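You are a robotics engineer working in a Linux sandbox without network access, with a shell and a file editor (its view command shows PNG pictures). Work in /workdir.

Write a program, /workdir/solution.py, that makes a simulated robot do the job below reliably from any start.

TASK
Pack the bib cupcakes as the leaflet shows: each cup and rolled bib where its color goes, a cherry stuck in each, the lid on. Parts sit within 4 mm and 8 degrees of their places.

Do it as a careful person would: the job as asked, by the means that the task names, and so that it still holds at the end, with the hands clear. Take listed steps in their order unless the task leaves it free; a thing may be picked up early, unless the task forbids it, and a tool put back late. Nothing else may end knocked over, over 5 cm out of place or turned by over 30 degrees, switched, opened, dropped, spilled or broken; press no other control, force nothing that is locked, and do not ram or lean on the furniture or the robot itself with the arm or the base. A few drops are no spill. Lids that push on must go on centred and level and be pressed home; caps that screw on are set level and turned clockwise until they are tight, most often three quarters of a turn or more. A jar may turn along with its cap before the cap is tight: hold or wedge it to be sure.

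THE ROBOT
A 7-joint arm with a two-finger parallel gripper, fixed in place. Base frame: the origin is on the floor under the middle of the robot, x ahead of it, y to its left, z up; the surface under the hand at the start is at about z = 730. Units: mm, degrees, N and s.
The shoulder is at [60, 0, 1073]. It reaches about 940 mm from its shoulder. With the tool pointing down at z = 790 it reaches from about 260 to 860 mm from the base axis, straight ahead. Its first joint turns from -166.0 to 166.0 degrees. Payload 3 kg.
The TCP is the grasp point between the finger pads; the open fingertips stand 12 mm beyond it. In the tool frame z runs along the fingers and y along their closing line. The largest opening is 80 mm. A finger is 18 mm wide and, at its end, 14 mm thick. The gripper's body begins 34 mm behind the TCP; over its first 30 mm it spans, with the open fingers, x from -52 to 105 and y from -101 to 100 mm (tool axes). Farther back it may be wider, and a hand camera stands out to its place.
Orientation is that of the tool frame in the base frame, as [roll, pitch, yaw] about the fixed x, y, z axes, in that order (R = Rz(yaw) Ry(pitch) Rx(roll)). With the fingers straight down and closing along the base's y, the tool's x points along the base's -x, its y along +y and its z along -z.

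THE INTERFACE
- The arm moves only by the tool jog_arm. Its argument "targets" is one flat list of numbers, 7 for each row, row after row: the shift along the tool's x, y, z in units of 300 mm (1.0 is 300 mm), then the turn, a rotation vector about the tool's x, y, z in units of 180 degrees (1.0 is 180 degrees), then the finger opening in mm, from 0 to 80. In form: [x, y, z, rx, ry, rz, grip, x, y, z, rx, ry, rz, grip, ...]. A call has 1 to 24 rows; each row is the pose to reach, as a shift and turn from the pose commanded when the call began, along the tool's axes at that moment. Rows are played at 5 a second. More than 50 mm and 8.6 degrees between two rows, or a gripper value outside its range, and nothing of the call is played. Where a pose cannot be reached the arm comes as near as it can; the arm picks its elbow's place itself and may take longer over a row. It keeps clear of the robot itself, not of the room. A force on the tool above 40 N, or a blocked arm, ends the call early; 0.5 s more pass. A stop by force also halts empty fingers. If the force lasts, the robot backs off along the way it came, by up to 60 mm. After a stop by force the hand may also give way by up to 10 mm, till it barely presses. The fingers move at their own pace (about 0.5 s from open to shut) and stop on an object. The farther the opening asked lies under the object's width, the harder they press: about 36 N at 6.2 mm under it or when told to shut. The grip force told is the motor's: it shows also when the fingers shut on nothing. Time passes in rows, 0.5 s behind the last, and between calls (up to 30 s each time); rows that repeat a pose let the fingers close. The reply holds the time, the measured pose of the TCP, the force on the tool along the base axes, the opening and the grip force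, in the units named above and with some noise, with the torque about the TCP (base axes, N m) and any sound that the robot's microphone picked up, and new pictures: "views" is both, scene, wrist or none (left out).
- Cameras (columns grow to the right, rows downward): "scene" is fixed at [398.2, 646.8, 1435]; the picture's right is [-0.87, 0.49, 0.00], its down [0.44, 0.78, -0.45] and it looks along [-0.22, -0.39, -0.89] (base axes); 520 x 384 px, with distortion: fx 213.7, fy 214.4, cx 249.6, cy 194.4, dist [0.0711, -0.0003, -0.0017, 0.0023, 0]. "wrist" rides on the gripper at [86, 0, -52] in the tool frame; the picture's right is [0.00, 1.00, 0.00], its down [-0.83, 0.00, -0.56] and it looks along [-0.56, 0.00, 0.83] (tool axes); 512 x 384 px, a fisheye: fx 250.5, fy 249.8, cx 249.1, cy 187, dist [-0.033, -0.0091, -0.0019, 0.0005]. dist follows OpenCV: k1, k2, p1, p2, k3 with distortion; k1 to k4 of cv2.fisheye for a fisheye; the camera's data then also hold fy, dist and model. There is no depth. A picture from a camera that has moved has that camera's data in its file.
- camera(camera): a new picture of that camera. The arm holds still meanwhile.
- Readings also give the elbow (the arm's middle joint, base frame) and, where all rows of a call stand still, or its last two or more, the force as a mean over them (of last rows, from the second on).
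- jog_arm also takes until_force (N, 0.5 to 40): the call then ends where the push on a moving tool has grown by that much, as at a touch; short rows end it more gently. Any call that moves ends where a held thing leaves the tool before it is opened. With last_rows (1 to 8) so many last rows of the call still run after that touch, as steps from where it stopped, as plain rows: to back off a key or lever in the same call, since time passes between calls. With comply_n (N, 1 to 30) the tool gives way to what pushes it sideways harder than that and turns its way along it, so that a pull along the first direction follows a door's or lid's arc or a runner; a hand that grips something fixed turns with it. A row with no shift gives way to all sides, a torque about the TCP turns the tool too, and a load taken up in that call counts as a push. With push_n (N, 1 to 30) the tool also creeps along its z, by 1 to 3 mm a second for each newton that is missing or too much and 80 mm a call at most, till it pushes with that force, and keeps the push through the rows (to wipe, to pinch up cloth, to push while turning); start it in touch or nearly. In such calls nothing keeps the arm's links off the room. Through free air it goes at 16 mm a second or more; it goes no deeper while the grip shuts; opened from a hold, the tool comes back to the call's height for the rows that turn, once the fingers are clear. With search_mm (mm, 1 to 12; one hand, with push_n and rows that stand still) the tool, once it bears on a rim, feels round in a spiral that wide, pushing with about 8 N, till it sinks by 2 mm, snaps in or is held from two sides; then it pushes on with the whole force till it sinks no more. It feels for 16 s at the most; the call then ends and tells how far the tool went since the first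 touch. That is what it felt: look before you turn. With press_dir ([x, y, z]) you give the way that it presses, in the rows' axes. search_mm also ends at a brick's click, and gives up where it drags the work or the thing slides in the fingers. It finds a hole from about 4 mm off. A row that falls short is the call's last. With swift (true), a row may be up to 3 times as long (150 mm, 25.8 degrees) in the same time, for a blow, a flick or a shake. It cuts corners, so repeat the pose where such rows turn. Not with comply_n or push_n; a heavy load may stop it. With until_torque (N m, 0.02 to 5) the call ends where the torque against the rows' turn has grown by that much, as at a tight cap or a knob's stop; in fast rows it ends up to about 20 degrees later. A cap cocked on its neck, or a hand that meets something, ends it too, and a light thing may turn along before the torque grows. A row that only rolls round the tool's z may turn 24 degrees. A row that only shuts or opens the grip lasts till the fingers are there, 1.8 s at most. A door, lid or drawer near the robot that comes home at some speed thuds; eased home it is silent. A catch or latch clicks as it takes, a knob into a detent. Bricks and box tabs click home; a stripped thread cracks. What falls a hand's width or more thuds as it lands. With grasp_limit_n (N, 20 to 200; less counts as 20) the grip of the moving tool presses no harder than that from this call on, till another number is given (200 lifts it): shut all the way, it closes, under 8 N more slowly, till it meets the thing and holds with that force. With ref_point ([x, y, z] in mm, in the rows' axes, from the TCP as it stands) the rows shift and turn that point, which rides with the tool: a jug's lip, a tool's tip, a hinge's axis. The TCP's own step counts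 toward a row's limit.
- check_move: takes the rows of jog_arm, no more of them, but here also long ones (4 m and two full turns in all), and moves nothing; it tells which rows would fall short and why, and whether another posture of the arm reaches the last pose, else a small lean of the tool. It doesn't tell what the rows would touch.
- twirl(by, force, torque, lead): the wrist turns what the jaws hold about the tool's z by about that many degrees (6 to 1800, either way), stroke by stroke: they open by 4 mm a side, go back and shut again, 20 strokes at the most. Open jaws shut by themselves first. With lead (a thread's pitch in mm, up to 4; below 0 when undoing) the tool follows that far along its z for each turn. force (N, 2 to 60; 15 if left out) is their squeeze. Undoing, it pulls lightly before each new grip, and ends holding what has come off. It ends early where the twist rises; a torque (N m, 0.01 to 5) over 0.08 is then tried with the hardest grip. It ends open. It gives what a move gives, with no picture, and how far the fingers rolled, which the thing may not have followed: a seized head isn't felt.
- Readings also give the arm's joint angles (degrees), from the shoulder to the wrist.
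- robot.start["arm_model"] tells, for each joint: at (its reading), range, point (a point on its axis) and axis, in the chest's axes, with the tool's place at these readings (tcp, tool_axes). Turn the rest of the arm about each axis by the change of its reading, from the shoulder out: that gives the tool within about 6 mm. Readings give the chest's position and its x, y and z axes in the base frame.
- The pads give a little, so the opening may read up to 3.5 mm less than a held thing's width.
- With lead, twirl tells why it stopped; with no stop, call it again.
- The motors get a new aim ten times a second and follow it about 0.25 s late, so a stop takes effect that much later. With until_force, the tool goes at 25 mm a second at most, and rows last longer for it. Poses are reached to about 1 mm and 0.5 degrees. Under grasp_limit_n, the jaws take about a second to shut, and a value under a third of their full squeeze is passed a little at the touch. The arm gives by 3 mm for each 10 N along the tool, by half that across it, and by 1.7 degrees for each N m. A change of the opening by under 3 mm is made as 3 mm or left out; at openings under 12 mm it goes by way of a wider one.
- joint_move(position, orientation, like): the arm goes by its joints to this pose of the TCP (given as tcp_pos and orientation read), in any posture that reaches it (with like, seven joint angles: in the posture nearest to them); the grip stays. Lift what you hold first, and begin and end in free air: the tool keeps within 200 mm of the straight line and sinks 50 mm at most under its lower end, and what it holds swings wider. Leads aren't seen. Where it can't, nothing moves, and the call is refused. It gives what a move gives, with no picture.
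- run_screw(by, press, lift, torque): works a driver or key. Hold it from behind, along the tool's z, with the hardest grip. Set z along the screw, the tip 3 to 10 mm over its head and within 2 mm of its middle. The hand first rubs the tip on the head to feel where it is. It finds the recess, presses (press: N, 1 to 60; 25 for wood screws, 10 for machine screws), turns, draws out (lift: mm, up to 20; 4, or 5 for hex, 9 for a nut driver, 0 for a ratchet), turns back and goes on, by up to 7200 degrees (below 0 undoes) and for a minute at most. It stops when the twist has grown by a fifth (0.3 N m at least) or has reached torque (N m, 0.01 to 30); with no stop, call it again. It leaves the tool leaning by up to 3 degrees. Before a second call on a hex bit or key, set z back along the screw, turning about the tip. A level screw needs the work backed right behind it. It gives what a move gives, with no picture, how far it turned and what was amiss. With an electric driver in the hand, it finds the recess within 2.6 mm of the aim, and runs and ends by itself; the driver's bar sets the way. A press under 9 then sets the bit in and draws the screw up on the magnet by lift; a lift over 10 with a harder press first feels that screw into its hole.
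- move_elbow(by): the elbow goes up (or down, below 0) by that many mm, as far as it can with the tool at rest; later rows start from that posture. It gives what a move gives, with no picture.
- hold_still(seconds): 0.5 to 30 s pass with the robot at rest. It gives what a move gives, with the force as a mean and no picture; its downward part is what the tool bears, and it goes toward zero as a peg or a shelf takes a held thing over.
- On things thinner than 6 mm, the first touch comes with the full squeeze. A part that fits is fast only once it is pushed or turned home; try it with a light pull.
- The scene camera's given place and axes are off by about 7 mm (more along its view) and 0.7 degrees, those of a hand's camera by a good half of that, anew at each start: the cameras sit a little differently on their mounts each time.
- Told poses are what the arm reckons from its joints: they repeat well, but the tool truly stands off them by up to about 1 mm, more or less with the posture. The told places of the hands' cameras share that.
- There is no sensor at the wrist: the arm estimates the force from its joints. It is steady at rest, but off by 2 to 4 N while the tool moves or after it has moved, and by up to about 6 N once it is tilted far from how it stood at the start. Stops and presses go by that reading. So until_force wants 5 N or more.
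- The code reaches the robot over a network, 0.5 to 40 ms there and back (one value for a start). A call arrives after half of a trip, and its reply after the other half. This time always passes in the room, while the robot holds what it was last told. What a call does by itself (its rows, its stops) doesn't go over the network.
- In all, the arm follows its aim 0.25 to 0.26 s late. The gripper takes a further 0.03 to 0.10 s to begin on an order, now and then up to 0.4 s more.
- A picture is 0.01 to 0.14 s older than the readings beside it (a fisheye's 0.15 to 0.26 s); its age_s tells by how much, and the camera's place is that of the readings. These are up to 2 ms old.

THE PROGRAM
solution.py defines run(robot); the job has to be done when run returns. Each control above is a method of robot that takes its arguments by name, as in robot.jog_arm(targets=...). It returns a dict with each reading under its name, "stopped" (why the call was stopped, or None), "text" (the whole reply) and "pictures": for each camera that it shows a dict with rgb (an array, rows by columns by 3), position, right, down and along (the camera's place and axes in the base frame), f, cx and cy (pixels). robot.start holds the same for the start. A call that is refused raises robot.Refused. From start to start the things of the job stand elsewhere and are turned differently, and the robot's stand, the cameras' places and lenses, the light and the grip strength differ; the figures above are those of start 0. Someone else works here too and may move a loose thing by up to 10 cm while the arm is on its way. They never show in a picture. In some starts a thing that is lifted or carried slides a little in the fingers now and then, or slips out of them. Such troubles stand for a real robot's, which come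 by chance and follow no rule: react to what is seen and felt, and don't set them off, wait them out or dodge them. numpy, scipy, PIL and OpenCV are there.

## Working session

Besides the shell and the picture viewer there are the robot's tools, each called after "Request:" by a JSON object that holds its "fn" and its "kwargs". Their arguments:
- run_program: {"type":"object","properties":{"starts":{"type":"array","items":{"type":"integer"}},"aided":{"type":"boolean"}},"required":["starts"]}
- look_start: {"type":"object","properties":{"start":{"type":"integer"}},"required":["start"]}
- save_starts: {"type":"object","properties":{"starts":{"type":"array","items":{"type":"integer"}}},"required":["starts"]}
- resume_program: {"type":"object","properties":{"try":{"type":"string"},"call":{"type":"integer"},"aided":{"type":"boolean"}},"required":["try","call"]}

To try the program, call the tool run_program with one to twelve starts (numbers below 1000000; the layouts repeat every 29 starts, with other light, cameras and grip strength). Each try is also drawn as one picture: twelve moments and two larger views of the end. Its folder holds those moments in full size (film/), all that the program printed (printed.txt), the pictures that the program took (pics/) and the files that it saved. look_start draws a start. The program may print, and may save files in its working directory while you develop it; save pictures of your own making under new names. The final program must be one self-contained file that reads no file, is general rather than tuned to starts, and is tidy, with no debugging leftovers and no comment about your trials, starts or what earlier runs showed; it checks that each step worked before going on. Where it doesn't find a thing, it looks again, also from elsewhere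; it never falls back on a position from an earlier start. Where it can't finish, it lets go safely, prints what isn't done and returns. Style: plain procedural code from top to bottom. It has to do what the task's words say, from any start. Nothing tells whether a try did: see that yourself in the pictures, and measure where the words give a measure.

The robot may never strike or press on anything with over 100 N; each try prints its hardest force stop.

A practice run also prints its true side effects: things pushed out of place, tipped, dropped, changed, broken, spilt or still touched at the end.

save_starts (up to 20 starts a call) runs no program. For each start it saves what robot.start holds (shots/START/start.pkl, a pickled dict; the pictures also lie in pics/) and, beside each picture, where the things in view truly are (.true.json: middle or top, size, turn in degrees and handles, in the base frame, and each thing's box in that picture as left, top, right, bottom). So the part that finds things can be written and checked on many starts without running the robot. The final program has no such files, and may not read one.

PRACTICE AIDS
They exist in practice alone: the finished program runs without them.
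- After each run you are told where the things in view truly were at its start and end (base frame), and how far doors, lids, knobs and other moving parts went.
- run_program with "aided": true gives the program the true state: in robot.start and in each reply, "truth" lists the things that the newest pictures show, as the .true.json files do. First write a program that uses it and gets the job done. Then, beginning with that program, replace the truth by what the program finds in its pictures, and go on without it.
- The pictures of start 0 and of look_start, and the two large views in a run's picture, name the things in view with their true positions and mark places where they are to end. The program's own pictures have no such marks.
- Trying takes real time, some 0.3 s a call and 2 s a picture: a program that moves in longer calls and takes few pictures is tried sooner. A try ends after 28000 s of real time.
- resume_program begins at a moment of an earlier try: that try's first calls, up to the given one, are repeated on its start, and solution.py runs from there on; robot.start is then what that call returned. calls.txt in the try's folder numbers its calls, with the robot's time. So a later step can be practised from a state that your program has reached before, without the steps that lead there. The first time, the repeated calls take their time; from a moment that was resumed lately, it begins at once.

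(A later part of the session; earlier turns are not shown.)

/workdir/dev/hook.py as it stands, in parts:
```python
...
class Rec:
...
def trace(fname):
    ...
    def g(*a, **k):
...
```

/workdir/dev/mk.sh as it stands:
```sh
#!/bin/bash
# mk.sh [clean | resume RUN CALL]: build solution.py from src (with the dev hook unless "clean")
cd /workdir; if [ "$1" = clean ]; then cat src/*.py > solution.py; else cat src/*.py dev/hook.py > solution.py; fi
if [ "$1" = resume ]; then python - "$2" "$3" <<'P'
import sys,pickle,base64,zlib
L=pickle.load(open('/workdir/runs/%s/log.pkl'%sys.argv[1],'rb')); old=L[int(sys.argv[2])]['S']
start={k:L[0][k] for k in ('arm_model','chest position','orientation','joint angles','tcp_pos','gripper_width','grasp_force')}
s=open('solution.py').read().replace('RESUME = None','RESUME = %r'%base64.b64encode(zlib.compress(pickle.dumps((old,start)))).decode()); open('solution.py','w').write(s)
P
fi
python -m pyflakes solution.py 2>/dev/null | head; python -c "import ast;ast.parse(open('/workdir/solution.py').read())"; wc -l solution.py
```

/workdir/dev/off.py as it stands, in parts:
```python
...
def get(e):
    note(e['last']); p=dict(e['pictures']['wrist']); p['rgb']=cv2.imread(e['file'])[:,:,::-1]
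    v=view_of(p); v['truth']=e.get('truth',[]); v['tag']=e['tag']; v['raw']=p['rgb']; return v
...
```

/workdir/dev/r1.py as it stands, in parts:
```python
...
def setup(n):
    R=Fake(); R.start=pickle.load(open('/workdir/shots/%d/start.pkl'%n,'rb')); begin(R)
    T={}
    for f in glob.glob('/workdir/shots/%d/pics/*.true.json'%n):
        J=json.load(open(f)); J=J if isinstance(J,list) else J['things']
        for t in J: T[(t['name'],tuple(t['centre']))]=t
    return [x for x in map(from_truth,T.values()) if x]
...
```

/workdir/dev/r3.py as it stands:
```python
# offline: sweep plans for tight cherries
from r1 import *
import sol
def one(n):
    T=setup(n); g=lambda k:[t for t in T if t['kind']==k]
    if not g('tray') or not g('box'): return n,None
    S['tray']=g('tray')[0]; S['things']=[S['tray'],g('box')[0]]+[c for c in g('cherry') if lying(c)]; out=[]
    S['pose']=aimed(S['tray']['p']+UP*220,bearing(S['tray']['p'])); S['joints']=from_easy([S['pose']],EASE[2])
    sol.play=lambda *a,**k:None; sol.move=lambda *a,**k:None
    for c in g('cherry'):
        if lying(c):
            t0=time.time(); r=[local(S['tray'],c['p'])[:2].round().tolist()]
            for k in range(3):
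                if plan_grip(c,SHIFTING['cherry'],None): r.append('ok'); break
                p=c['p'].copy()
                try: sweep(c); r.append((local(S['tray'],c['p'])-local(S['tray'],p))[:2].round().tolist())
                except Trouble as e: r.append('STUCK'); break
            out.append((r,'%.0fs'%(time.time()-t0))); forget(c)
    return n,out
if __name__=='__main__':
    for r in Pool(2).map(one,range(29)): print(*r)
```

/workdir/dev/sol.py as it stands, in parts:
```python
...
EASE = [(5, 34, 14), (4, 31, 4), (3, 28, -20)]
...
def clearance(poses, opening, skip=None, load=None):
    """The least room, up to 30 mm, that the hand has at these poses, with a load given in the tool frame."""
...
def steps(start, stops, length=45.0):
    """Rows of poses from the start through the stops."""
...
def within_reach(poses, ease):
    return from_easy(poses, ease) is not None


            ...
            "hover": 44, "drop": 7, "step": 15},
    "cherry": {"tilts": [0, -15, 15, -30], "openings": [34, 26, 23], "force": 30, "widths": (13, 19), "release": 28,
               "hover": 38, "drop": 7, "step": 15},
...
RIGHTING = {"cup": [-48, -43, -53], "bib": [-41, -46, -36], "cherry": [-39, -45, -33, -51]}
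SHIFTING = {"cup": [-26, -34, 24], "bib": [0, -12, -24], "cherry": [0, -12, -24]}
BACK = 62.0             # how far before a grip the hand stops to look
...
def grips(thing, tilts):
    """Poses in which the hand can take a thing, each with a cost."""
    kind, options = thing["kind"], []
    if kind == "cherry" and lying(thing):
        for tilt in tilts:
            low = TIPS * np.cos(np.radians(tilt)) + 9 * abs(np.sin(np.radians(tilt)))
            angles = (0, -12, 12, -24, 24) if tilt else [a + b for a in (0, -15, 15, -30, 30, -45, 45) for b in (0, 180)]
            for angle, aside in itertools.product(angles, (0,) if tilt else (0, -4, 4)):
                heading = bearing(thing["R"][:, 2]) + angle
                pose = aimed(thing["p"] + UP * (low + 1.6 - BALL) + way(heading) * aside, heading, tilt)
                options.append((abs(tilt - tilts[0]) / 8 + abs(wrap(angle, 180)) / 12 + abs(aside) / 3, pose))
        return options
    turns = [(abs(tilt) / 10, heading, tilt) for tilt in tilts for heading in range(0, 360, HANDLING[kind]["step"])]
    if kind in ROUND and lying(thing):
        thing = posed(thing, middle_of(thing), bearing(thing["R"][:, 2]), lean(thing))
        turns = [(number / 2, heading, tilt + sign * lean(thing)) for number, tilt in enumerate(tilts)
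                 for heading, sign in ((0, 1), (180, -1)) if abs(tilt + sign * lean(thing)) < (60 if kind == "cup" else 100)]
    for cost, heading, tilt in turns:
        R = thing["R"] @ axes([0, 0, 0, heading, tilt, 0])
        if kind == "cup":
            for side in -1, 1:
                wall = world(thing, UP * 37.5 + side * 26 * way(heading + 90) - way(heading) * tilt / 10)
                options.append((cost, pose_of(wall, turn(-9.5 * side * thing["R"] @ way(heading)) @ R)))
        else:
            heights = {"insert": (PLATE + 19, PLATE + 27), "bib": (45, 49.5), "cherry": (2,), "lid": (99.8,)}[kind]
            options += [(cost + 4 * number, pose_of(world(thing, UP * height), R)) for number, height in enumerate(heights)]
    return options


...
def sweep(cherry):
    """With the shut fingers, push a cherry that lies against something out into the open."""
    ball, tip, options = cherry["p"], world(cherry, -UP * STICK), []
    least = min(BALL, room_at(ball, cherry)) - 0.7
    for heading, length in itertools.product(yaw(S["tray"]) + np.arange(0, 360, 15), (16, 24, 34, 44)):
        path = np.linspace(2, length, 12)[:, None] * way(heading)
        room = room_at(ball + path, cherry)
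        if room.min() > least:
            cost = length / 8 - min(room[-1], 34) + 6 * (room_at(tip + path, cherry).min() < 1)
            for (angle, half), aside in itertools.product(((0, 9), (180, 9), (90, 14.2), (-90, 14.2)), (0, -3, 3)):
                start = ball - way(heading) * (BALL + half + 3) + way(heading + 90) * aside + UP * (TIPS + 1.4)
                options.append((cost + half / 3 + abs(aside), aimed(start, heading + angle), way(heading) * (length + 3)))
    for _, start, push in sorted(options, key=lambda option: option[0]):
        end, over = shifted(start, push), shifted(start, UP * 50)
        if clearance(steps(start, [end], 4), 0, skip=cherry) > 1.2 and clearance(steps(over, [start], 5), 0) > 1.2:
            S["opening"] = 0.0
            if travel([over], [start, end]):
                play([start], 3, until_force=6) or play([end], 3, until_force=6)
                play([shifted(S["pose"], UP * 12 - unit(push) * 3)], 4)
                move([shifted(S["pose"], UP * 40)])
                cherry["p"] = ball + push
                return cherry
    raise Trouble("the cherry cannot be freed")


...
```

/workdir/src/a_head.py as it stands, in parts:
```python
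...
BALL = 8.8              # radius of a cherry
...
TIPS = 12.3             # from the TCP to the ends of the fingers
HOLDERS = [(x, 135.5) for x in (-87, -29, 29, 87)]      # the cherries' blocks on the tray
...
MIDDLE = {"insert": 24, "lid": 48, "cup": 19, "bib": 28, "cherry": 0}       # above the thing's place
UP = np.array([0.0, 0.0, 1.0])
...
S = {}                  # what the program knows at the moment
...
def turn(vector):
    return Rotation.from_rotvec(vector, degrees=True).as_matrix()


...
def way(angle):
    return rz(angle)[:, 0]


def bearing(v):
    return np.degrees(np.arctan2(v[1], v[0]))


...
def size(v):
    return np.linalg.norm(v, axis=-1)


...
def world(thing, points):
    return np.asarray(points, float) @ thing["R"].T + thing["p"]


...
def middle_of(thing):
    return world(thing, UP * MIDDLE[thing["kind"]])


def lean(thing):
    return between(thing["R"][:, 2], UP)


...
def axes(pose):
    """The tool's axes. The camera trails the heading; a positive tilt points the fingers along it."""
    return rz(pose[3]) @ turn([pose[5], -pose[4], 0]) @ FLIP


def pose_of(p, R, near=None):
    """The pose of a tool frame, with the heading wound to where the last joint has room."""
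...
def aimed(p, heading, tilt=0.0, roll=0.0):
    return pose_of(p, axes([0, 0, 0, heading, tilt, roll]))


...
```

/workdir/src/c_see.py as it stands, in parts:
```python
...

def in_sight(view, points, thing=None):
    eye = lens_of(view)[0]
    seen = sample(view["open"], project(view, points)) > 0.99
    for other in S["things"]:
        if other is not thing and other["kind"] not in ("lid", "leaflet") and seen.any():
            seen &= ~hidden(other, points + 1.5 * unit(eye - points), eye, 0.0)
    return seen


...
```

```bash
cd /workdir/dev; cat > r4.py <<'E'
from r1 import *
for n in range(29):
    T=setup(n); g=lambda k:[t for t in T if t['kind']==k]
    if not g('tray'): continue
    tr=g('tray')[0]
    print(n,'tray',int(size(tr['p'][:2])),int(bearing(tr['p'])),'holders',[int(size(world(tr,[x,y,0])[:2])) for x,y in HOLDERS],'cherries',[(int(size(c['p'][:2])),int(lean(c))) for c in g('cherry')])
for r in range(800,921,10):
    print(r,[[int(within_reach([aimed([r*.8,r*.6,z+62],37+h,t),aimed([r*.8,r*.6,z],37+h,t)],EASE[2])) for h,t in((0,0),(90,0),(0,12),(0,24),(180,-24))] for z in (749,771)])
E
python r4.py
```

```text
0 tray 713 28 holders [828, 838, 852, 869] cherries [(828, 0), (814, 78), (852, 0), (771, 78)]
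2 tray 713 28 holders [828, 838, 852, 869] cherries [(806, 78), (810, 78), (767, 78), (820, 78)]
5 tray 761 29 holders [877, 886, 899, 916] cherries [(861, 78), (855, 78), (867, 78), (851, 78)]
6 tray 604 30 holders [723, 731, 742, 758] cherries [(647, 78), (730, 0), (742, 0), (758, 0)]
7 tray 642 -8 holders [770, 773, 781, 792] cherries [(683, 78), (725, 78), (659, 78), (766, 78)]
8 tray 682 23 holders [787, 801, 819, 841] cherries [(788, 0), (802, 0), (820, 0), (682, 78)]
9 tray 713 28 holders [828, 838, 852, 869] cherries [(828, 0), (576, 78), (852, 0), (869, 0)]
10 tray 652 31 holders [773, 779, 790, 806] cherries [(701, 78), (727, 78), (752, 78)]
11 tray 665 -17 holders [778, 789, 803, 822] cherries [(778, 0), (788, 0), (643, 78)]
12 tray 713 28 holders [828, 838, 852, 869] cherries [(828, 0), (838, 0), (781, 78), (842, 78)]
13 tray 707 17 holders [802, 820, 842, 867] cherries [(802, 0), (782, 78), (843, 0), (708, 78)]
17 tray 705 29 holders [821, 830, 843, 860] cherries [(821, 0), (811, 78), (769, 78), (811, 78)]
20 tray 664 24 holders [782, 790, 803, 819] cherries [(730, 91), (763, 78), (803, 0), (820, 0)]
21 tray 652 31 holders [773, 779, 790, 806] cherries [(739, 78), (727, 78), (776, 78), (743, 78)]
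22 tray 700 32 holders [822, 828, 839, 853] cherries [(822, 0), (829, 0), (839, 0), (790, 78)]
23 tray 748 21 holders [848, 864, 884, 907] cherries [(847, 0), (856, 78), (802, 78)]
24 tray 692 36 holders [820, 823, 830, 841] cherries [(820, 0), (762, 78), (830, 0), (841, 0)]
28 tray 763 28 holders [879, 889, 902, 918] cherries [(790, 78), (736, 78), (867, 78), (920, 0)]
800 [[1, 1, 1, 1, 1], [1, 1, 1, 1, 1]]
810 [[1, 1, 1, 1, 1], [1, 1, 1, 1, 1]]
820 [[1, 1, 1, 1, 1], [1, 1, 1, 1, 1]]
830 [[1, 1, 1, 1, 1], [1, 1, 1, 1, 1]]
840 [[1, 1, 1, 1, 1], [1, 1, 1, 1, 1]]
850 [[0, 0, 1, 1, 1], [0, 0, 1, 1, 1]]
860 [[0, 0, 1, 1, 1], [0, 0, 1, 1, 1]]
870 [[0, 0, 1, 1, 1], [0, 0, 1, 1, 1]]
880 [[0, 0, 1, 1, 1], [0, 0, 1, 1, 1]]
890 [[0, 0, 0, 1, 1], [0, 0, 0, 1, 1]]
900 [[0, 0, 0, 1, 1], [0, 0, 0, 1, 1]]
910 [[0, 0, 0, 1, 1], [0, 0, 0, 1, 1]]
920 [[0, 0, 0, 0, 0], [0, 0, 0, 0, 0]]
```

```bash
cd /workdir; cat > dev/ed.py <<'E'
def sub(f,a,b):
    f='/workdir/src/%s.py'%{'a':'a_head','b':'b_move','c':'c_see','d':'d_find','e':'e_job'}[f]
    s=open(f).read(); assert s.count(a)==1,(f,a,s.count(a)); open(f,'w').write(s.replace(a,b))
def cut(f,a,b,new):
    f='/workdir/src/%s.py'%{'a':'a_head','b':'b_move','c':'c_see','d':'d_find','e':'e_job'}[f]
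    s=open(f).read(); i=s.index(a); j=s.index(b,i) if b else len(s); open(f,'w').write(s[:i]+new+s[j:])
E
cd dev; python - <<'E'
from ed import *
sub('e','"tilts": [0, -15, 15, -30], "openings": [34, 26, 23]','"tilts": [0, -15, 15, -30, 27, 38], "openings": [34, 26, 23]')
sub('e','"cherry": [0, -12, -24]}','"cherry": [0, -12, 12, -24, 24, -33]}')
sub('e','"bib": [0, -12, -24], ','"bib": [0, -12, 12, -24], ')
cut('e','''        for tilt in tilts:
            low = TIPS''','''        return options
    turns''','''        for tilt, angle, back, aside in itertools.product(tilts, (0, -12, 12, -24, 24, -44, 44), (0, 180), (0, -4, 4)):
            astride = tilt > 0 if back else tilt < 0        # the fingertips then stand on both sides of the stick
            if (not astride or abs(angle) < 30) and (abs(tilt) < 35 or not (back or aside)):
                heading = bearing(thing["R"][:, 2]) + angle + back
                low = TIPS * np.cos(np.radians(tilt)) + 9 * abs(np.sin(np.radians(tilt)))
                pose = aimed(thing["p"] + UP * (low + 1.6 - BALL) + way(heading) * aside, heading, tilt)
                options.append((abs(tilt - tilts[0]) / 8 + abs(angle) / 12 + abs(aside) / 3, pose))
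''')
cut('e','''            for (angle, half), aside in''','''    for _, start, push''','''            for angle, aside, outward in itertools.product(range(0, 360, 90), (0, -3, 3), (0, 14)):
                R = turn(outward * way(bearing(ball) - 90)) @ axes([0, 0, 0, heading + angle, 0, 0])
                half, low = (14.2 if angle % 180 else 9), 9 * abs(R[2, 0]) + 14.2 * abs(R[2, 1])
                tips = ball - way(heading) * (BALL + half + 3 + outward / 7) + way(heading + 90) * aside + UP * (low + 1.4)
                options.append((cost + half / 3 + abs(aside) + outward / 2, pose_of(tips - TIPS * R[:, 2], R),
                                way(heading) * (length + 3)))
''')
sub('e','''        if clearance(steps(start, [end], 4), 0, skip=cherry) > 1.2 and clearance(steps(over, [start], 5), 0) > 1.2:
''','''        if clearance(steps(start, [end], 4), 0, skip=cherry) > 1.2 and clearance(steps(over, [start], 5), 0) > 0.5:
''')
E
python r3.py | grep -v None
```

```text
0 [([[97.0, 73.0], 'ok'], '1s'), ([[62.0, 40.0], 'ok'], '0s')]
2 [([[-112.0, 116.0], [23.0, -41.0], 'ok'], '2s'), ([[-34.0, 109.0], [32.0, -19.0], 'ok'], '2s'), ([[72.0, 32.0], 'ok'], '0s'), ([[41.0, 99.0], 'ok'], '1s')]
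5 [([[74.0, 82.0], 'ok'], '1s'), ([[-67.0, 111.0], [-14.0, -23.0], 'ok'], '4s'), ([[7.0, 108.0], [10.0, -36.0], 'ok'], '3s'), ([[-22.0, 98.0], 'ok'], '1s')]
6 [([[65.0, 26.0], 'ok'], '0s')]
7 [([[-23.0, 45.0], 'ok'], '1s'), ([[-23.0, 86.0], 'ok'], '1s'), ([[-88.0, 24.0], 'ok'], '1s'), ([[111.0, 102.0], [-23.0, -14.0], 'ok'], '2s')]
8 [([[90.0, -44.0], 'ok'], '1s')]
9 [([[-111.0, -116.0], [27.0, 0.0], 'ok'], '1s')]
10 [([[63.0, 33.0], 'ok'], '1s'), ([[63.0, 60.0], 'ok'], '0s'), ([[116.0, 69.0], 'ok'], '1s')]
11 [([[99.0, -66.0], 'ok'], '1s')]
12 [([[62.0, 51.0], 'ok'], '0s'), ([[57.0, 117.0], 'ok'], '1s')]
13 [([[2.0, 82.0], 'ok'], '0s'), ([[-24.0, 12.0], 'ok'], '0s')]
17 [([[0.0, 109.0], 'ok'], '1s'), ([[87.0, 38.0], 'ok'], '1s'), ([[78.0, 87.0], 'ok'], '0s')]
20 [([[-98.0, 84.0], 'ok'], '1s'), ([[-6.0, 103.0], 'ok'], '1s')]
21 [([[-112.0, 104.0], 'ok'], '1s'), ([[114.0, 43.0], [-26.0, 7.0], 'ok'], '2s'), ([[2.0, 126.0], [-10.0, -36.0], 'ok'], '1s'), ([[42.0, 84.0], 'ok'], '0s')]
22 [([[72.0, 74.0], 'ok'], '0s')]
23 [([[67.0, 89.0], 'ok'], '1s'), ([[73.0, 25.0], 'ok'], '0s')]
24 [([[90.0, 53.0], 'ok'], '0s')]
28 [([[59.0, 10.0], 'ok'], '0s'), ([[60.0, -49.0], 'ok'], '0s'), ([[12.0, 104.0], 'ok'], '1s')]
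```

```bash
cd /workdir; dev/mk.sh
```

```text
1717 solution.py
```

Request:
{"fn": "run_program", "kwargs": {"starts": [118,121,137], "aided": true}}

```text
start 118: the program ran to its end; ended at 940 s after 459 calls; force stops 0; side effects: none; picture: runs/025_start118/film.png
truly, at the start (base frame, mm): cupcake box middle [377.0, 544.0, 748.0], turned 170.0 degrees; card insert middle [123.0, 687.0, 759.0], turned -53.0 degrees; clear lid middle [277.0, 802.0, 783.0], turned -53.0 degrees; baking cup middle [467.0, 318.0, 754.0], turned 91.0 degrees; rolled bib middle [658.0, 366.0, 763.0], turned 65.0 degrees; felt cherry pick middle [620.0, 496.0, 741.0], turned 134.0 degrees; baking cup middle [606.0, 177.0, 754.0], turned -24.0 degrees; rolled bib middle [538.0, 373.0, 763.0], turned 25.0 degrees; felt cherry pick middle [686.0, 434.0, 741.0], turned -143.0 degrees; baking cup middle [597.0, 314.0, 754.0], turned -45.0 degrees; rolled bib middle [563.0, 242.0, 763.0], turned -146.0 degrees; felt cherry pick middle [699.0, 302.0, 741.0], turned 176.0 degrees; baking cup middle [605.0, 439.0, 754.0], turned -45.0 degrees; rolled bib middle [655.0, 255.0, 763.0], turned 165.0 degrees; felt cherry pick middle [734.0, 375.0, 741.0], turned -133.0 degrees; bib tray middle [626.0, 343.0, 739.0], turned -45.0 degrees
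truly, at the end (base frame, mm): cupcake box middle [377.0, 544.0, 748.0], turned 170.0 degrees; card insert middle [378.0, 545.0, 758.0], turned -10.0 degrees; clear lid middle [377.0, 544.0, 800.0], turned -10.0 degrees; baking cup middle [345.0, 592.0, 753.0], turned -158.0 degrees; rolled bib middle [410.0, 498.0, 765.0], turned 68.0 degrees; felt cherry pick middle [331.0, 514.0, 791.0], turned 24.0 degrees; baking cup middle [425.0, 577.0, 753.0], turned -95.0 degrees; rolled bib middle [331.0, 513.0, 765.0], turned 29.0 degrees; felt cherry pick middle [409.0, 498.0, 791.0], turned -144.0 degrees; baking cup middle [331.0, 513.0, 753.0], turned -11.0 degrees; rolled bib middle [425.0, 578.0, 765.0], turned -139.0 degrees; felt cherry pick middle [425.0, 579.0, 791.0], turned -116.0 degrees; baking cup middle [411.0, 497.0, 753.0], turned -70.0 degrees; rolled bib middle [346.0, 593.0, 765.0], turned 170.0 degrees; felt cherry pick middle [346.0, 592.0, 791.0], turned -170.0 degrees; bib tray middle [626.0, 343.0, 739.0], turned -45.0 degrees
Trouble: no way to take the cherry.
Trouble: no place to lay the cherry down.
Trouble: the hand met something on its way to the cherry.
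Trouble: the hand met something on its way to the cherry.
Trouble: the hand met something on its way to the lid.
Trouble: the box was not found.
The box is packed.

start 121: the program ran to its end; ended at 658 s after 331 calls; force stops 0; side effects: none; picture: runs/025_start121/film.png
truly, at the start (base frame, mm): cupcake box middle [368.0, 553.0, 748.0], turned 107.0 degrees; card insert middle [172.0, 700.0, 759.0], turned -44.0 degrees; clear lid middle [306.0, 839.0, 783.0], turned -44.0 degrees; baking cup middle [507.0, 342.0, 754.0], turned -45.0 degrees; rolled bib middle [699.0, 416.0, 763.0], turned -45.0 degrees; felt cherry pick middle [768.0, 372.0, 741.0], turned 165.0 degrees; baking cup middle [615.0, 201.0, 754.0], turned -19.0 degrees; rolled bib middle [573.0, 408.0, 763.0], turned 25.0 degrees; felt cherry pick middle [682.0, 511.0, 741.0], turned 53.0 degrees; baking cup middle [632.0, 349.0, 754.0], turned -45.0 degrees; rolled bib middle [566.0, 283.0, 763.0], turned 95.0 degrees; felt cherry pick middle [743.0, 437.0, 741.0], turned -174.0 degrees; baking cup middle [643.0, 462.0, 754.0], turned 135.0 degrees; rolled bib middle [691.0, 291.0, 763.0], turned 165.0 degrees; felt cherry pick middle [713.0, 475.0, 741.0], turned 6.0 degrees; bib tray middle [661.0, 378.0, 739.0], turned -45.0 degrees
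truly, at the end (base frame, mm): cupcake box middle [368.0, 553.0, 748.0], turned 107.0 degrees; card insert middle [369.0, 553.0, 758.0], turned -73.0 degrees; clear lid middle [306.0, 839.0, 783.0], turned -44.0 degrees; baking cup middle [397.0, 605.0, 753.0], turned 2.0 degrees; rolled bib middle [341.0, 502.0, 765.0], turned -42.0 degrees; felt cherry pick middle [776.0, 362.0, 741.0], turned -157.0 degrees; baking cup middle [420.0, 526.0, 753.0], turned -96.0 degrees; rolled bib middle [319.0, 580.0, 765.0], turned 26.0 degrees; felt cherry pick middle [682.0, 511.0, 741.0], turned 53.0 degrees; baking cup middle [319.0, 581.0, 753.0], turned -43.0 degrees; rolled bib middle [420.0, 525.0, 765.0], turned 99.0 degrees; felt cherry pick middle [743.0, 437.0, 741.0], turned -174.0 degrees; baking cup middle [342.0, 503.0, 753.0], turned 138.0 degrees; rolled bib middle [397.0, 604.0, 765.0], turned 168.0 degrees; felt cherry pick middle [713.0, 475.0, 741.0], turned 6.0 degrees; bib tray middle [661.0, 378.0, 739.0], turned -45.0 degrees
Trouble: no place to lay the cherry down.
Trouble: no way to set the cherry down.
Trouble: no place to lay the cherry down.
Trouble: no way to set the cherry down.
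Trouble: no place to lay the cherry down.
Trouble: no way to set the cherry down.
Trouble: no place to lay the cherry down.
Trouble: no way to set the cherry down.
Trouble: no place to lay the cherry down.
Not done: the cherry at (-40.5, -40.5) in the box.
Not done: the cherry at (40.5, -40.5) in the box.
Not done: the cherry at (-40.5, 40.5) in the box.
Not done: the cherry at (40.5, 40.5) in the box.
Not done: the lid at (0, 0) in the box.

start 137: the program ran to its end; ended at 1868 s after 828 calls; force stops 0; side effects: none; picture: runs/025_start137/film.png
truly, at the start (base frame, mm): cupcake box middle [368.0, 540.0, 748.0], turned 114.0 degrees; card insert middle [19.0, 727.0, 757.0], turned 48.0 degrees; clear lid middle [209.0, 805.0, 783.0], turned -38.0 degrees; baking cup middle [401.0, 306.0, 754.0], turned -45.0 degrees; rolled bib middle [593.0, 380.0, 763.0], turned -45.0 degrees; baking cup middle [518.0, 189.0, 754.0], turned -45.0 degrees; rolled bib middle [467.0, 373.0, 763.0], turned 25.0 degrees; felt cherry pick middle [654.0, 289.0, 741.0], turned 107.0 degrees; baking cup middle [526.0, 314.0, 754.0], turned -45.0 degrees; rolled bib middle [460.0, 247.0, 763.0], turned 95.0 degrees; felt cherry pick middle [655.0, 439.0, 741.0], turned -49.0 degrees; baking cup middle [534.0, 439.0, 754.0], turned -45.0 degrees; rolled bib middle [578.0, 234.0, 763.0], turned -16.0 degrees; felt cherry pick middle [652.0, 363.0, 741.0], turned -139.0 degrees; bib tray middle [555.0, 343.0, 739.0], turned -45.0 degrees
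truly, at the end (base frame, mm): cupcake box middle [371.0, 539.0, 748.0], turned 113.0 degrees; card insert middle [371.0, 540.0, 758.0], turned 113.0 degrees; clear lid middle [209.0, 805.0, 783.0], turned -38.0 degrees; baking cup middle [351.0, 488.0, 753.0], turned -51.0 degrees; rolled bib middle [351.0, 488.0, 765.0], turned -47.0 degrees; felt cherry pick middle [351.0, 487.0, 791.0], turned -105.0 degrees; baking cup middle [318.0, 562.0, 753.0], turned 67.0 degrees; rolled bib middle [318.0, 562.0, 765.0], turned 22.0 degrees; baking cup middle [425.0, 519.0, 753.0], turned -52.0 degrees; rolled bib middle [426.0, 520.0, 765.0], turned 91.0 degrees; felt cherry pick middle [394.0, 592.0, 791.0], turned -106.0 degrees; baking cup middle [393.0, 594.0, 753.0], turned -32.0 degrees; rolled bib middle [393.0, 593.0, 765.0], turned 37.0 degrees; lid tray middle [151.0, 731.0, 736.0], turned -38.0 degrees
Trouble: the white cup is not in its place.
Trouble: no way to take the white cup.
Trouble: the white cup is not where it was.
Trouble: no way to take the white cup.
Trouble: no way to take the white cup.
Trouble: no way to take the white cup.
Trouble: no way to take the white cup.
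Trouble: the white cup is not where it was.
Trouble: no place to lay the cherry down.
Trouble: no place to lay the cherry down.
Trouble: no way to set the cherry down.
Trouble: no place to lay the cherry down.
Trouble: no way to set the cherry down.
Trouble: no place to lay the cherry down.
Trouble: no way to set the cherry down.
Trouble: no place to lay the cherry down.
Trouble: no way to set the cherry down.
Trouble: no way to take the cherry.
Trouble: no way to take the cherry.
Trouble: no way to take the cherry.
Trouble: the grip on the cherry failed.
Trouble: the grip on the cherry failed.
Trouble: the grip on the cherry failed.
Trouble: the grip on the cherry failed.
Trouble: the grip on the cherry failed.
Trouble: the grip on the cherry failed.
Not done: the cherry at (40.5, 40.5) in the box.
Not done: the lid at (0, 0) in the box.
```

```bash
cd /workdir; cat > dev/tr.sh <<'E'
#!/bin/bash
# tr.sh RUN FROM TO : compact trace between call numbers
awk -v a=${2:-0} -v b=${3:-9999} '{n=substr($1,2)+0; if(n>=a&&n<=b)print}' /workdir/runs/$1*/trace.txt | sed 's/stopped in row [0-9]*: the force on the tool changed by as much as was aske\?d\?/force/; s/  */ /g' | cut -c1-${4:-170}
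E
chmod +x dev/tr.sh; dev/tr.sh 025_start118 180 | grep -v "fit box\|elbow"
```

```text
c181 p45 : tray [('yellow bib', 0.9)]
c183 p46 take/check_near: fit yellow bib 0.82 err [ 1. 1.2 -0.8] lean 0.0/0
c189 p46 : took yellow bib pose [539. 373. 863. 31. 0. 0.] w 45.6 j [ 47. 27. -9. 115. 7. 39. 2.]
c191 p47 bring: load [ 1.8 -0.1 43.5] [-0.02, 0.0, -1.0] w 45.6 err [-0.3 0.2 0.7] lean 1.3/0 0.94 0.94 1
c193 p47 bring: seated pose [331. 513.3 786.3 34.7 1.3 0.2] dz 5.7 j [ 66. 32. -4. 120. 4. 26. 25.]
c198 p48 confirm: fit yellow bib 0.68 err [-3. -0.7 -0. ] lean 0.0/0
c202 p50 : tray [('cherry*', 0.41), ('cherry*', 0.4), ('cherry*', 0.38), ('cherry*', 0.34)]
c207 p52 : stick err [-0.2 0.4 0.1] dir -1 lean 78.0/78
c209 p53 take/check_near: fit cherry 1.00 err [0.4 0.8 0.2] dir -1 lean 78.1/78
c215 p53 : took cherry pose [699. 318. 836. 109. -33. -0.] w 16.1 j [ 51. 54. -25. 77. -14. 61. -67.]
c216 p54 : load [-1.9 -0.4 9.7] [-0.62, -0.4, -0.68] w 16.1 err [-0.2 1.6 -2. ] dir -1 lean 76.4/78 0.96 0.96 1
c218 p55 bring: load [-0.7 -0.4 9.2] [-0.65, -0.39, -0.66] w 16.1 err [0.2 0.3 0.2] lean 2.3/2 0.96 0.96 1
c218 p55 bring: fit green bib 0.00 err [-0.1 1.2 -0. ] lean 0.0/0
c220 p55 bring: seated pose [430.7 574.3 814.1 169.9 42.3 -25. ] dz 5.0 j [ 15. 57. 40. 92. 22. 47. -145.]
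c227 p57 confirm: examine cherry [425.3 579.4 803.9] err [0.3 0.4 0.2] lean 0.0/2 {'score': 0.94, 'share': 1.0, 'mark': 0.45}
c232 p59 : tray [('cherry*', 0.35), ('cherry*', 0.43), ('cherry*', 0.39)]
c237 p61 : stick err [-0.6 0.2 0.1] dir 1 lean 78.0/78
c239 p62 take/check_near: fit cherry 1.00 err [-0.2 0.4 -0.4] dir -0 lean 75.6/78
c239 p62 take: plan None 3.5s
c239 p62 take: TROUBLE no way to take the cherry
c244 p64 : tray [('cherry*', 0.37), ('cherry*', 0.39), ('cherry*', 0.42)]
c249 p66 : stick err [-0.6 0.6 0.1] dir 0 lean 78.0/78
c249 p66 : plan None 2.1s
c251 p67 take/check_near: fit cherry 0.97 err [-0.5 0.4 0.5] dir 1 lean 79.6/78
c257 p67 lay_out: took cherry pose [724. 384. 834. 94. 0. 0.] w 16.3 j [ 34. 57. -7. 65. 7. 58. -67.]
c257 p67 lay_out: TROUBLE no place to lay the cherry down
c269 p69 : tray [('cherry*', 0.37), ('cherry*', 0.39), ('cherry*', 0.39)]
c274 p71 : stick err [-0.4 -0. 0.1] dir -1 lean 78.0/78
c276 p72 take/check_near: fit cherry 1.00 err [-0.1 0.4 -0.5] dir -1 lean 74.9/78
c278 p72 take: STOP force [722.7 390.6 764.1] F [-1.9 3.6 0.5] w 34.3
c279 p72 take: TROUBLE the hand met something on its way to the cherry
c286 p75 recover/find_flat: fit lid 0.88 err [ 0.7 0.8 -3.3] yaw -0.4 lean 0.3/0
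c286 p75 recover/find_flat: fit lid 0.88 err [ 0.7 0.8 -3.4] yaw -0.4 lean 0.4/0
c286 p75 recover: find_flat lid [277.5 802.6 731.6] err [ 0.7 0.8 -3.4] yaw -0.4 lean 0.4/0 {'score': 0.97}
c290 p77 : tray [('cherry*', 0.33), ('cherry*', 0.42), ('cherry*', 0.38)]
c295 p79 : stick err [-0.2 1. 0.1] dir -0 lean 78.0/78
c297 p80 take/check_near: fit cherry 1.00 err [0.3 1. 0.1] dir -1 lean 77.9/78
c300 p80 take: STOP force [726.1 385.7 755.9] F [ 0.6 2. -0.2] w 34.3
c301 p80 take: TROUBLE the hand met something on its way to the cherry
c307 p82 : tray [('cherry*', 0.42), ('cherry*', 0.44), ('cherry*', 0.4)]
c312 p84 : stick err [-0.3 0.4 0.1] dir -2 lean 78.0/78
c314 p85 take/check_near: fit cherry 1.00 err [-0. 0.3 -0.4] dir -1 lean 75.5/78
c320 p85 : took cherry pose [727. 382. 837. 120. -39. -0.] w 16.8 j [ 44. 64. -10. 56. -31. 70. -68.]
c321 p86 : load [-3.9 -0.4 5.2] [-0.63, 0.21, -0.75] w 16.8 err [-0.5 0.1 1.4] dir -0 lean 79.2/80 0.96 0.96 1
c323 p87 bring: load [-4.7 -0.1 5.9] [-0.62, 0.22, -0.76] w 16.8 err [-0.4 0.2 -0.2] lean 1.0/1 0.94 0.94 1
c323 p87 bring: fit blue bib 0.00 err [-0.1 0.4 -0. ] lean 0.0/0
c325 p87 bring: seated pose [347.4 586.7 811.9 94.7 38.9 13.6] dz 6.6 j [ 32. 42. 32. 112. 60. 17. -97.]
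c332 p89 confirm: examine cherry [345.9 591.5 803.5] err [-0.1 -0.5 -0.2] lean 0.0/4 {'score': 0.95, 'share': 1.0, 'mark': 0.4}
c338 p91 : tray [('cherry*', 0.38), ('cherry*', 0.39)]
c343 p93 : stick err [-0.5 0.2 0.1] dir -1 lean 78.0/78
c343 p93 : plan None 0.5s
c343 p93 : plan None 2.3s
c348 p93 : swept to [687.8 408.5 743.8]
c352 p95 : examine cherry [692.3 412.6 741.9] err [-0.2 0.2 -0.5] dir 1 lean 84.0/78 {'score': 0.93, 'share': 0.99, 'mark': 0.94}
c357 p97 : stick err [0.3 1.3 0.1] dir 0 lean 78.0/78
c359 p98 take/check_near: fit cherry 1.00 err [-0.2 0.7 0.1] dir -0 lean 77.6/78
c365 p98 : took cherry pose [692. 413. 838. 131. -39. 0.] w 16.6 j [ 43. 57. -3. 69. -43. 63. -66.]
c366 p99 : load [-5.3 -0.4 7.3] [-0.63, 0.0, -0.78] w 16.6 err [ 0.1 0.7 -0.9] dir -0 lean 78.2/79 0.96 0.96 1
c368 p100 bring: load [-5.2 -0.3 7.2] [-0.64, 0.01, -0.77] w 16.6 err [-1. 1.3 0.8] lean 0.4/1 0.73 0.8 37
c368 p100 bring: fit pink bib 0.00 err [-0.1 0.7 -0. ] lean 0.0/0
c370 p100 bring: seated pose [414.6 492.2 809.2 125.2 39.5 0.3] dz 3.3 j [ 2. 48. 47. 118. 16. 25. -102.]
c377 p102 confirm: examine cherry [408.9 498.3 803. ] err [-0.1 0.3 -0.7] lean 0.0/4 {'score': 0.87, 'share': 1.0, 'mark': 0.34}
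c381 p104 : tray [('cherry*', 0.34)]
c386 p106 : stick err [-0.1 1.3 0.1] dir 1 lean 78.0/78
c386 p106 : plan None 0.5s
c386 p106 : plan None 2.5s
c391 p106 : swept to [617.6 459.7 743.8]
c395 p108 : examine cherry [620.8 459.6 743.8] err [-0.3 0.7 0.6] dir -178 lean 80.0/78 {'score': 0.94, 'share': 0.96, 'mark': 0.84}
c399 p110 : stick err [-0. 0.3 0.1] dir 180 lean 78.0/78
c401 p111 take/check_near: fit cherry 1.00 err [ 0.5 0.7 -0.2] dir -180 lean 76.3/78
c407 p111 : took cherry pose [622. 459. 837. -28. -33. -0.] w 16.3 j [33. 62. -1. 57. 30. 81. 50.]
c408 p112 : load [-3.4 -0. 5.9] [-0.7, 0.18, -0.69] w 16.3 err [-0. -0.2 0.4] dir 178 lean 78.3/77 0.96 0.96 1
c411 p113 bring: load [-4.5 0. 5.6] [-0.69, 0.19, -0.7] w 16.3 err [-0.4 0.7 0.5] lean 0.4/1 0.98 0.98 1
c411 p113 bring: fit yellow bib 0.00 err [-3.3 -0.3 -0. ] lean 0.0/0
c413 p113 bring: seated pose [330.1 506.2 811. 95.1 44.1 11.9] dz 6.6 j [ 27. 33. 32. 125. 88. 21. -127.]
c420 p115 confirm: examine cherry [329.3 513.4 803.7] err [-1.7 -0.6 0. ] lean 0.0/4 {'score': 0.94, 'share': 1.0, 'mark': 0.39}
c424 p117 take/check_near: fit lid 0.91 err [-0.2 1.3 -3.2] yaw -0.3 lean 0.2/0
c427 p117 take: STOP force [277.4 803.3 835.1] F [0.3 1.7 1.3] w 39.6
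c428 p117 take: TROUBLE the hand met something on its way to the lid
c434 p120 find_flat: fit lid 0.87 err [ 0.9 0.9 -3.3] yaw -0.4 lean 0.4/0
c434 p120 find_flat: fit lid 0.88 err [ 0.9 0.9 -3.4] yaw -0.4 lean 0.4/0
c434 p120 : find_flat lid [277.6 802.7 731.6] err [ 0.9 0.9 -3.4] yaw -0.4 lean 0.4/0 {'score': 0.97}
c436 p121 take/check_near: fit lid 0.91 err [ 1.6 0.8 -3.2] yaw -0.3 lean 0.5/0
c442 p121 : took lid pose [279. 803. 917. 37. 14. 0.] w 17.8 j [79. 62. -6. 46. -4. 61. 42.]
c444 p122 bring: load [24.7 0.1 98.1] [-0.23, -0.0, -0.97] w 17.8 err [ 0.4 0.2 -1.7] yaw -0.4 lean 0.6/0 0.85 0.85 1
c446 p122 bring: seated pose [377.4 545.6 851.6 80. 13.6 -0. ] dz -1.5 j [ 53. 28. 6. 119. 6. 20. -27.]
c458 p126 inspect/find_box: TROUBLE the box was not found
```

```bash
cd /workdir; grep -n "TROUBLE" runs/025_start137/trace.txt | head -3 | cut -c1-100; dev/tr.sh 025_start137 40 135 150| grep -v "fit box\|elbow"; echo ....; dev/tr.sh 025_start137 560 700 150| grep -v "fit box\|elbow\|plan None"
```

```text
39:c84 p24 confirm: TROUBLE the white cup is not in its place
42:c98 p30 find_fallen/examine: TROUBLE the white cup is not where it was
43:c102 p32 find_fallen/examine: TROUBLE the white cup is not where it was
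c42 p14 confirm: fit insert 0.92 err [ 0.2 0.6 -0.4] yaw -0.0 lean 0.6/0
c44 p15 : tray [('green bib', 1.0), ('blue bib', 0.71), ('pink bib', 0.79), ('yellow bib', 0.85), ('brown cup', 0.9), ('brown cup', 0.77), ('white cup
c46 p16 take/check_near: fit brown cup 0.89 err [0.5 1. 0. ] lean 0.0/0
c52 p16 : took brown cup pose [527. 340. 857. -1. -0. -9.] w 2.8 j [ 41. 26. -3. 116. -9. 44. 45.]
c54 p17 bring: load [ -0.2 -18.5 41.5] [0.01, -0.18, -0.98] w 2.8 err [0.4 0.7 0.5] lean 1.2/0 0.95 0.95 1
c54 p17 bring: fit insert 1.00 err [ 1.1 0.9 -0.4] yaw -0.1 lean 0.6/0
c56 p17 bring: seated pose [425.5 544.4 772.2 -5.9 -0.6 -10.6] dz 0.7 j [56. 48. 2. 91. -7. 51. 68.]
c61 p18 confirm: fit brown cup 0.95 err [-0.6 0.6 -0. ] lean 0.0/0
c63 p19 : tray [('green bib', 0.98), ('blue bib', 0.76), ('pink bib', 0.78), ('yellow bib', 0.88), ('brown cup', 0.78), ('white cup', 0.67), ('white c
c65 p20 take/check_near: fit white cup 0.77 err [ 0.3 -0.3 0. ] lean 0.0/0
c71 p20 : took white cup pose [521. 461. 858. 30. -0. -10.] w 2.8 j [ 44. 35. 3. 101. -15. 48. 27.]
c73 p21 bring: load [ 0.9 -18.6 40.6] [0.02, -0.18, -0.98] w 2.8 err [-0.5 -0.7 1.3] lean 1.6/0 0.68 0.68 1
c73 p21 bring: fit insert 0.91 err [ 0.3 1.2 -0.4] yaw -0.0 lean 0.6/0
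c75 p21 bring/lower: STOP force [363.9 598.1 772.3] F [-0.6 0.6 1.6] w 2.9
c75 p21 bring: seated pose [363.9 598.1 772.3 84.2 -1.1 -10.4] dz 1.8 j [ 54. 46. 11. 98. -30. 38. 2.]
c80 p22 confirm: fit white cup 0.33 err [-0.6 -1.8 -0. ] lean 0.0/0
c84 p24 confirm: examine white cup [409.4 605.8 759.2] err [2.9 2.4 5.5] lean 92.3/0 {'score': 1.01, 'share': 0.75}
c84 p24 confirm: TROUBLE the white cup is not in its place
c90 p26 : tray [('green bib', 0.85), ('blue bib', 0.74), ('pink bib', 0.74), ('yellow bib', 0.83), ('brown cup', 0.67), ('white cup', 0.56)]
c98 p30 find_fallen/examine: TROUBLE the white cup is not where it was
c102 p32 find_fallen/examine: TROUBLE the white cup is not where it was
c106 p34 find_fallen: examine white cup [369.6 601.1 763.4] err [-2.9 -0.3 9.2] lean 93.5/0 {'score': 0.92, 'share': 0.55}
c110 p36 : examine white cup [391. 597.4 731.5] err [ 0.9 2.9 -2.5] lean 1.3/0 {'score': 0.92, 'share': 0.83}
c110 p36 take: plan None 1.6s
c110 p36 take: TROUBLE no way to take the white cup
c115 p38 : tray [('green bib', 0.83), ('blue bib', 0.76), ('pink bib', 0.78), ('yellow bib', 0.83), ('brown cup', 0.73), ('white cup', 0.52), ('white 
c119 p40 examine: TROUBLE the white cup is not where it was
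c127 p43 recover/find_flat: fit lid 0.85 err [ 0.2 0.6 -2.8] yaw -0.2 lean 0.3/0
c127 p43 recover/find_flat: fit lid 0.85 err [ 0.2 0.6 -2.8] yaw -0.2 lean 0.3/0
c127 p43 recover: find_flat lid [209.2 805.3 732.2] err [ 0.2 0.6 -2.8] yaw -0.2 lean 0.3/0 {'score': 1.01}
c131 p45 : tray [('green bib', 0.87), ('blue bib', 0.79), ('pink bib', 0.83), ('yellow bib', 0.89), ('brown cup', 0.63), ('white cup', 0.51), ('white 
c135 p47 : examine white cup [393.3 227.1 740.9] err [-21.2 -92. -15.4] lean 96.8/0 {'score': 0.71, 'share': 0.57}
c135 p47 : plan None 0.0s
c135 p47 lay_out/take: plan None 0.0s
c135 p47 lay_out/take: TROUBLE no way to take the white cup
....
c560 p173 lay_out: took cherry pose [551. 493. 834. 139. -0. -0.] w 16.0 j [ 41. 43. 4. 92. -4. 46. -92.]
c560 p173 lay_out: TROUBLE no place to lay the cherry down
c562 p173 bring: TROUBLE no way to set the cherry down
c573 p175 : tray [('cherry*', 0.54), ('cherry*', 0.43)]
c579 p177 : stick err [-0.9 0.7 0.1] dir -0 lean 78.0/78
c579 p177 : plan (array([551.2, 492.2, 748.9, 142. , -0. , 0. ]), 34) 3.4s
c579 p177 lay_out/take: plan (array([551.2, 492.2, 748.9, 142. , -0. , 0. ]), 34) 3.2s
c581 p178 take/check_near: fit cherry 0.97 err [-1.6 0.5 0.7] dir -2 lean 80.4/78
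c581 p178 lay_out/take: plan (array([550.4, 492.4, 748.9, 140.1, -0. , 0. ]), 34) 3.5s
c587 p178 lay_out: took cherry pose [550. 493. 834. 140. 0. 0.] w 16.0 j [ 49. 43. -4. 92. 4. 46. -97.]
c587 p178 lay_out: TROUBLE no place to lay the cherry down
c589 p178 bring: TROUBLE no way to set the cherry down
c592 p178 recover/put_back: STOP force [550.8 492.2 748.4] F [-0.9 1.1 1.6] w 16.0
c601 p181 recover/find_flat: fit lid 0.84 err [ 0.1 0.8 -3. ] yaw -0.2 lean 0.3/0
c601 p181 recover/find_flat: fit lid 0.84 err [ 0.1 0.8 -3. ] yaw -0.2 lean 0.3/0
c601 p181 recover: find_flat lid [209.1 805.6 732. ] err [ 0.1 0.8 -3. ] yaw -0.2 lean 0.3/0 {'score': 1.01}
c606 p183 : tray [('cherry*', 0.52), ('cherry*', 0.42)]
c612 p185 : stick err [-0.5 0.4 0.1] dir 1 lean 78.0/78
c612 p185 : plan (array([551.6, 491.8, 748.9, 142.8, -0. , 0. ]), 34) 3.1s
c612 p185 lay_out/take: plan (array([551.6, 491.8, 748.9, 142.8, -0. , 0. ]), 34) 3.1s
c614 p186 take/check_near: fit cherry 0.99 err [-1.6 0.2 0.6] dir -2 lean 80.0/78
c614 p186 lay_out/take: plan (array([550.5, 492. , 748.9, 140.4, -0. , 0. ]), 34) 3.2s
c620 p186 lay_out: took cherry pose [550. 492. 834. 141. 0. 0.] w 15.9 j [ 38. 43. 8. 92. -7. 46. -92.]
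c620 p186 lay_out: TROUBLE no place to lay the cherry down
c622 p186 bring: TROUBLE no way to set the cherry down
c632 p188 : tray [('cherry*', 0.5), ('cherry*', 0.4)]
c638 p190 : stick err [-0.8 0.6 0.1] dir -9 lean 78.0/78
c640 p191 take/check_near: fit cherry 0.94 err [-0.3 0.4 -0.3] dir -10 lean 76.2/78
c646 p191 : took cherry pose [546. 499. 837. 137. -33. 0.] w 15.7 j [ 69. 48. -21. 88. -22. 53. -69.]
c647 p192 : load [-1.3 -0.3 8.9] [-0.61, 0.4, -0.68] w 15.7 err [-0.1 0.7 -0.4] dir -9 lean 76.1/78 0.69 0.78 37
c649 p193 bring: load [-0.4 -0.3 8.4] [-0.64, 0.41, -0.66] w 15.7 err [0.5 0. 0.5] lean 2.0/2 1.0 1.0 1
c649 p193 bring: fit pink bib 0.00 err [ 0.2 0.4 -0. ] lean 0.0/0
c651 p193 bring: seated pose [356.2 484.2 815.4 113.4 41.3 26.7] dz 6.3 j [ 35. 35. 13. 114. 52. 56. -107.]
c658 p195 confirm: examine cherry [351.8 488.6 802.6] err [ 0.8 1.6 -1.1] lean 0.0/4 {'score': 0.89, 'share': 0.94, 'mark': 0.2}
c663 p197 : tray [('cherry*', 0.46)]
c668 p199 : stick err [ 0.5 -0.2 0.1] dir 0 lean 78.0/78
c668 p199 : plan (array([669.4, 295.1, 750.5, 41. , 12. , 0. ]), 34) 3.1s
c670 p200 take/check_near: fit cherry 0.96 err [0.4 0.4 0.6] dir 0 lean 80.0/78
c670 p200 lay_out/take: TROUBLE no way to take the cherry
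c675 p202 : tray [('cherry*', 0.55)]
c680 p204 : stick err [0.8 0.2 0.1] dir -0 lean 78.0/78
c680 p204 : plan (array([669.7, 295.4, 751.5, 40.7, 24. , 0. ]), 34) 3.0s
c680 p204 lay_out/take: plan (array([669.7, 295.4, 751.5, 40.7, 24. , 0. ]), 34) 3.1s
c682 p205 take/check_near: fit cherry 0.98 err [0. 0. 0.8] dir 1 lean 80.9/78
c682 p205 lay_out/take: TROUBLE no way to take the cherry
c687 p207 : tray [('cherry*', 0.49)]
c692 p209 : stick err [ 0.5 -0. 0.1] dir -1 lean 78.0/78
c694 p210 take/check_near: fit cherry 0.95 err [0.1 0.2 0.7] dir 1 lean 80.6/78
c694 p210 lay_out/take: TROUBLE no way to take the cherry
```

```bash
cd /workdir; dev/tr.sh 025_start137 700 745 150| grep -v "fit box\|elbow\|plan None"; cd dev; python - <<'E'
from ed import *
sub('c','''        if other is not thing and other["kind"] not in ("lid", "leaflet") and seen.any():
''','''        itself = other["kind"] == thing["kind"] and size(middle_of(other) - middle_of(thing)) < 35
        if not itself and other["kind"] not in ("lid", "leaflet") and seen.any():
''')
sub('c','def in_sight(view, points, thing=None):','def in_sight(view, points, thing):')
sub('a','world(thing, UP * MIDDLE[thing["kind"]])','world(thing, UP * MIDDLE.get(thing["kind"], 0))')
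E
python lg.py 025_start137 3 1 1 22 23 24 33 35 36
```

```text
c702 p213 recover/find_flat: fit lid 0.84 err [ 0.2 0.4 -2.5] yaw -0.1 lean 0.3/0
c702 p213 recover/find_flat: fit lid 0.84 err [ 0.2 0.4 -2.5] yaw -0.1 lean 0.2/0
c702 p213 recover: find_flat lid [209.1 805.2 732.5] err [ 0.2 0.4 -2.5] yaw -0.1 lean 0.2/0 {'score': 1.01}
c706 p215 : tray [('cherry*', 0.51)]
c711 p217 : stick err [ 1. -0.2 0.1] dir -1 lean 78.0/78
c713 p218 take/check_near: fit cherry 0.99 err [ 0.5 -0. 0.1] dir -1 lean 77.7/78
c713 p218 lay_out/take: plan (array([669.4, 295. , 748.9, 40.2, -0. , 0. ]), 34) 3.2s
c719 p218 lay_out/take: TROUBLE the grip on the cherry failed
c725 p220 : tray [('cherry*', 0.5)]
c730 p222 : stick err [1.5 0.3 0.1] dir -1 lean 78.0/78
c730 p222 : plan (array([664.7, 292.9, 748.9, 36. , -0. , 0. ]), 34) 3.1s
c730 p222 lay_out/take: plan (array([664.7, 292.9, 748.9, 36. , -0. , 0. ]), 34) 3.0s
c732 p223 take/check_near: fit cherry 1.00 err [0.9 0.8 0.2] dir -1 lean 78.0/78
c738 p223 lay_out/take: TROUBLE the grip on the cherry failed
c743 p225 : tray [('cherry*', 0.49)]
```

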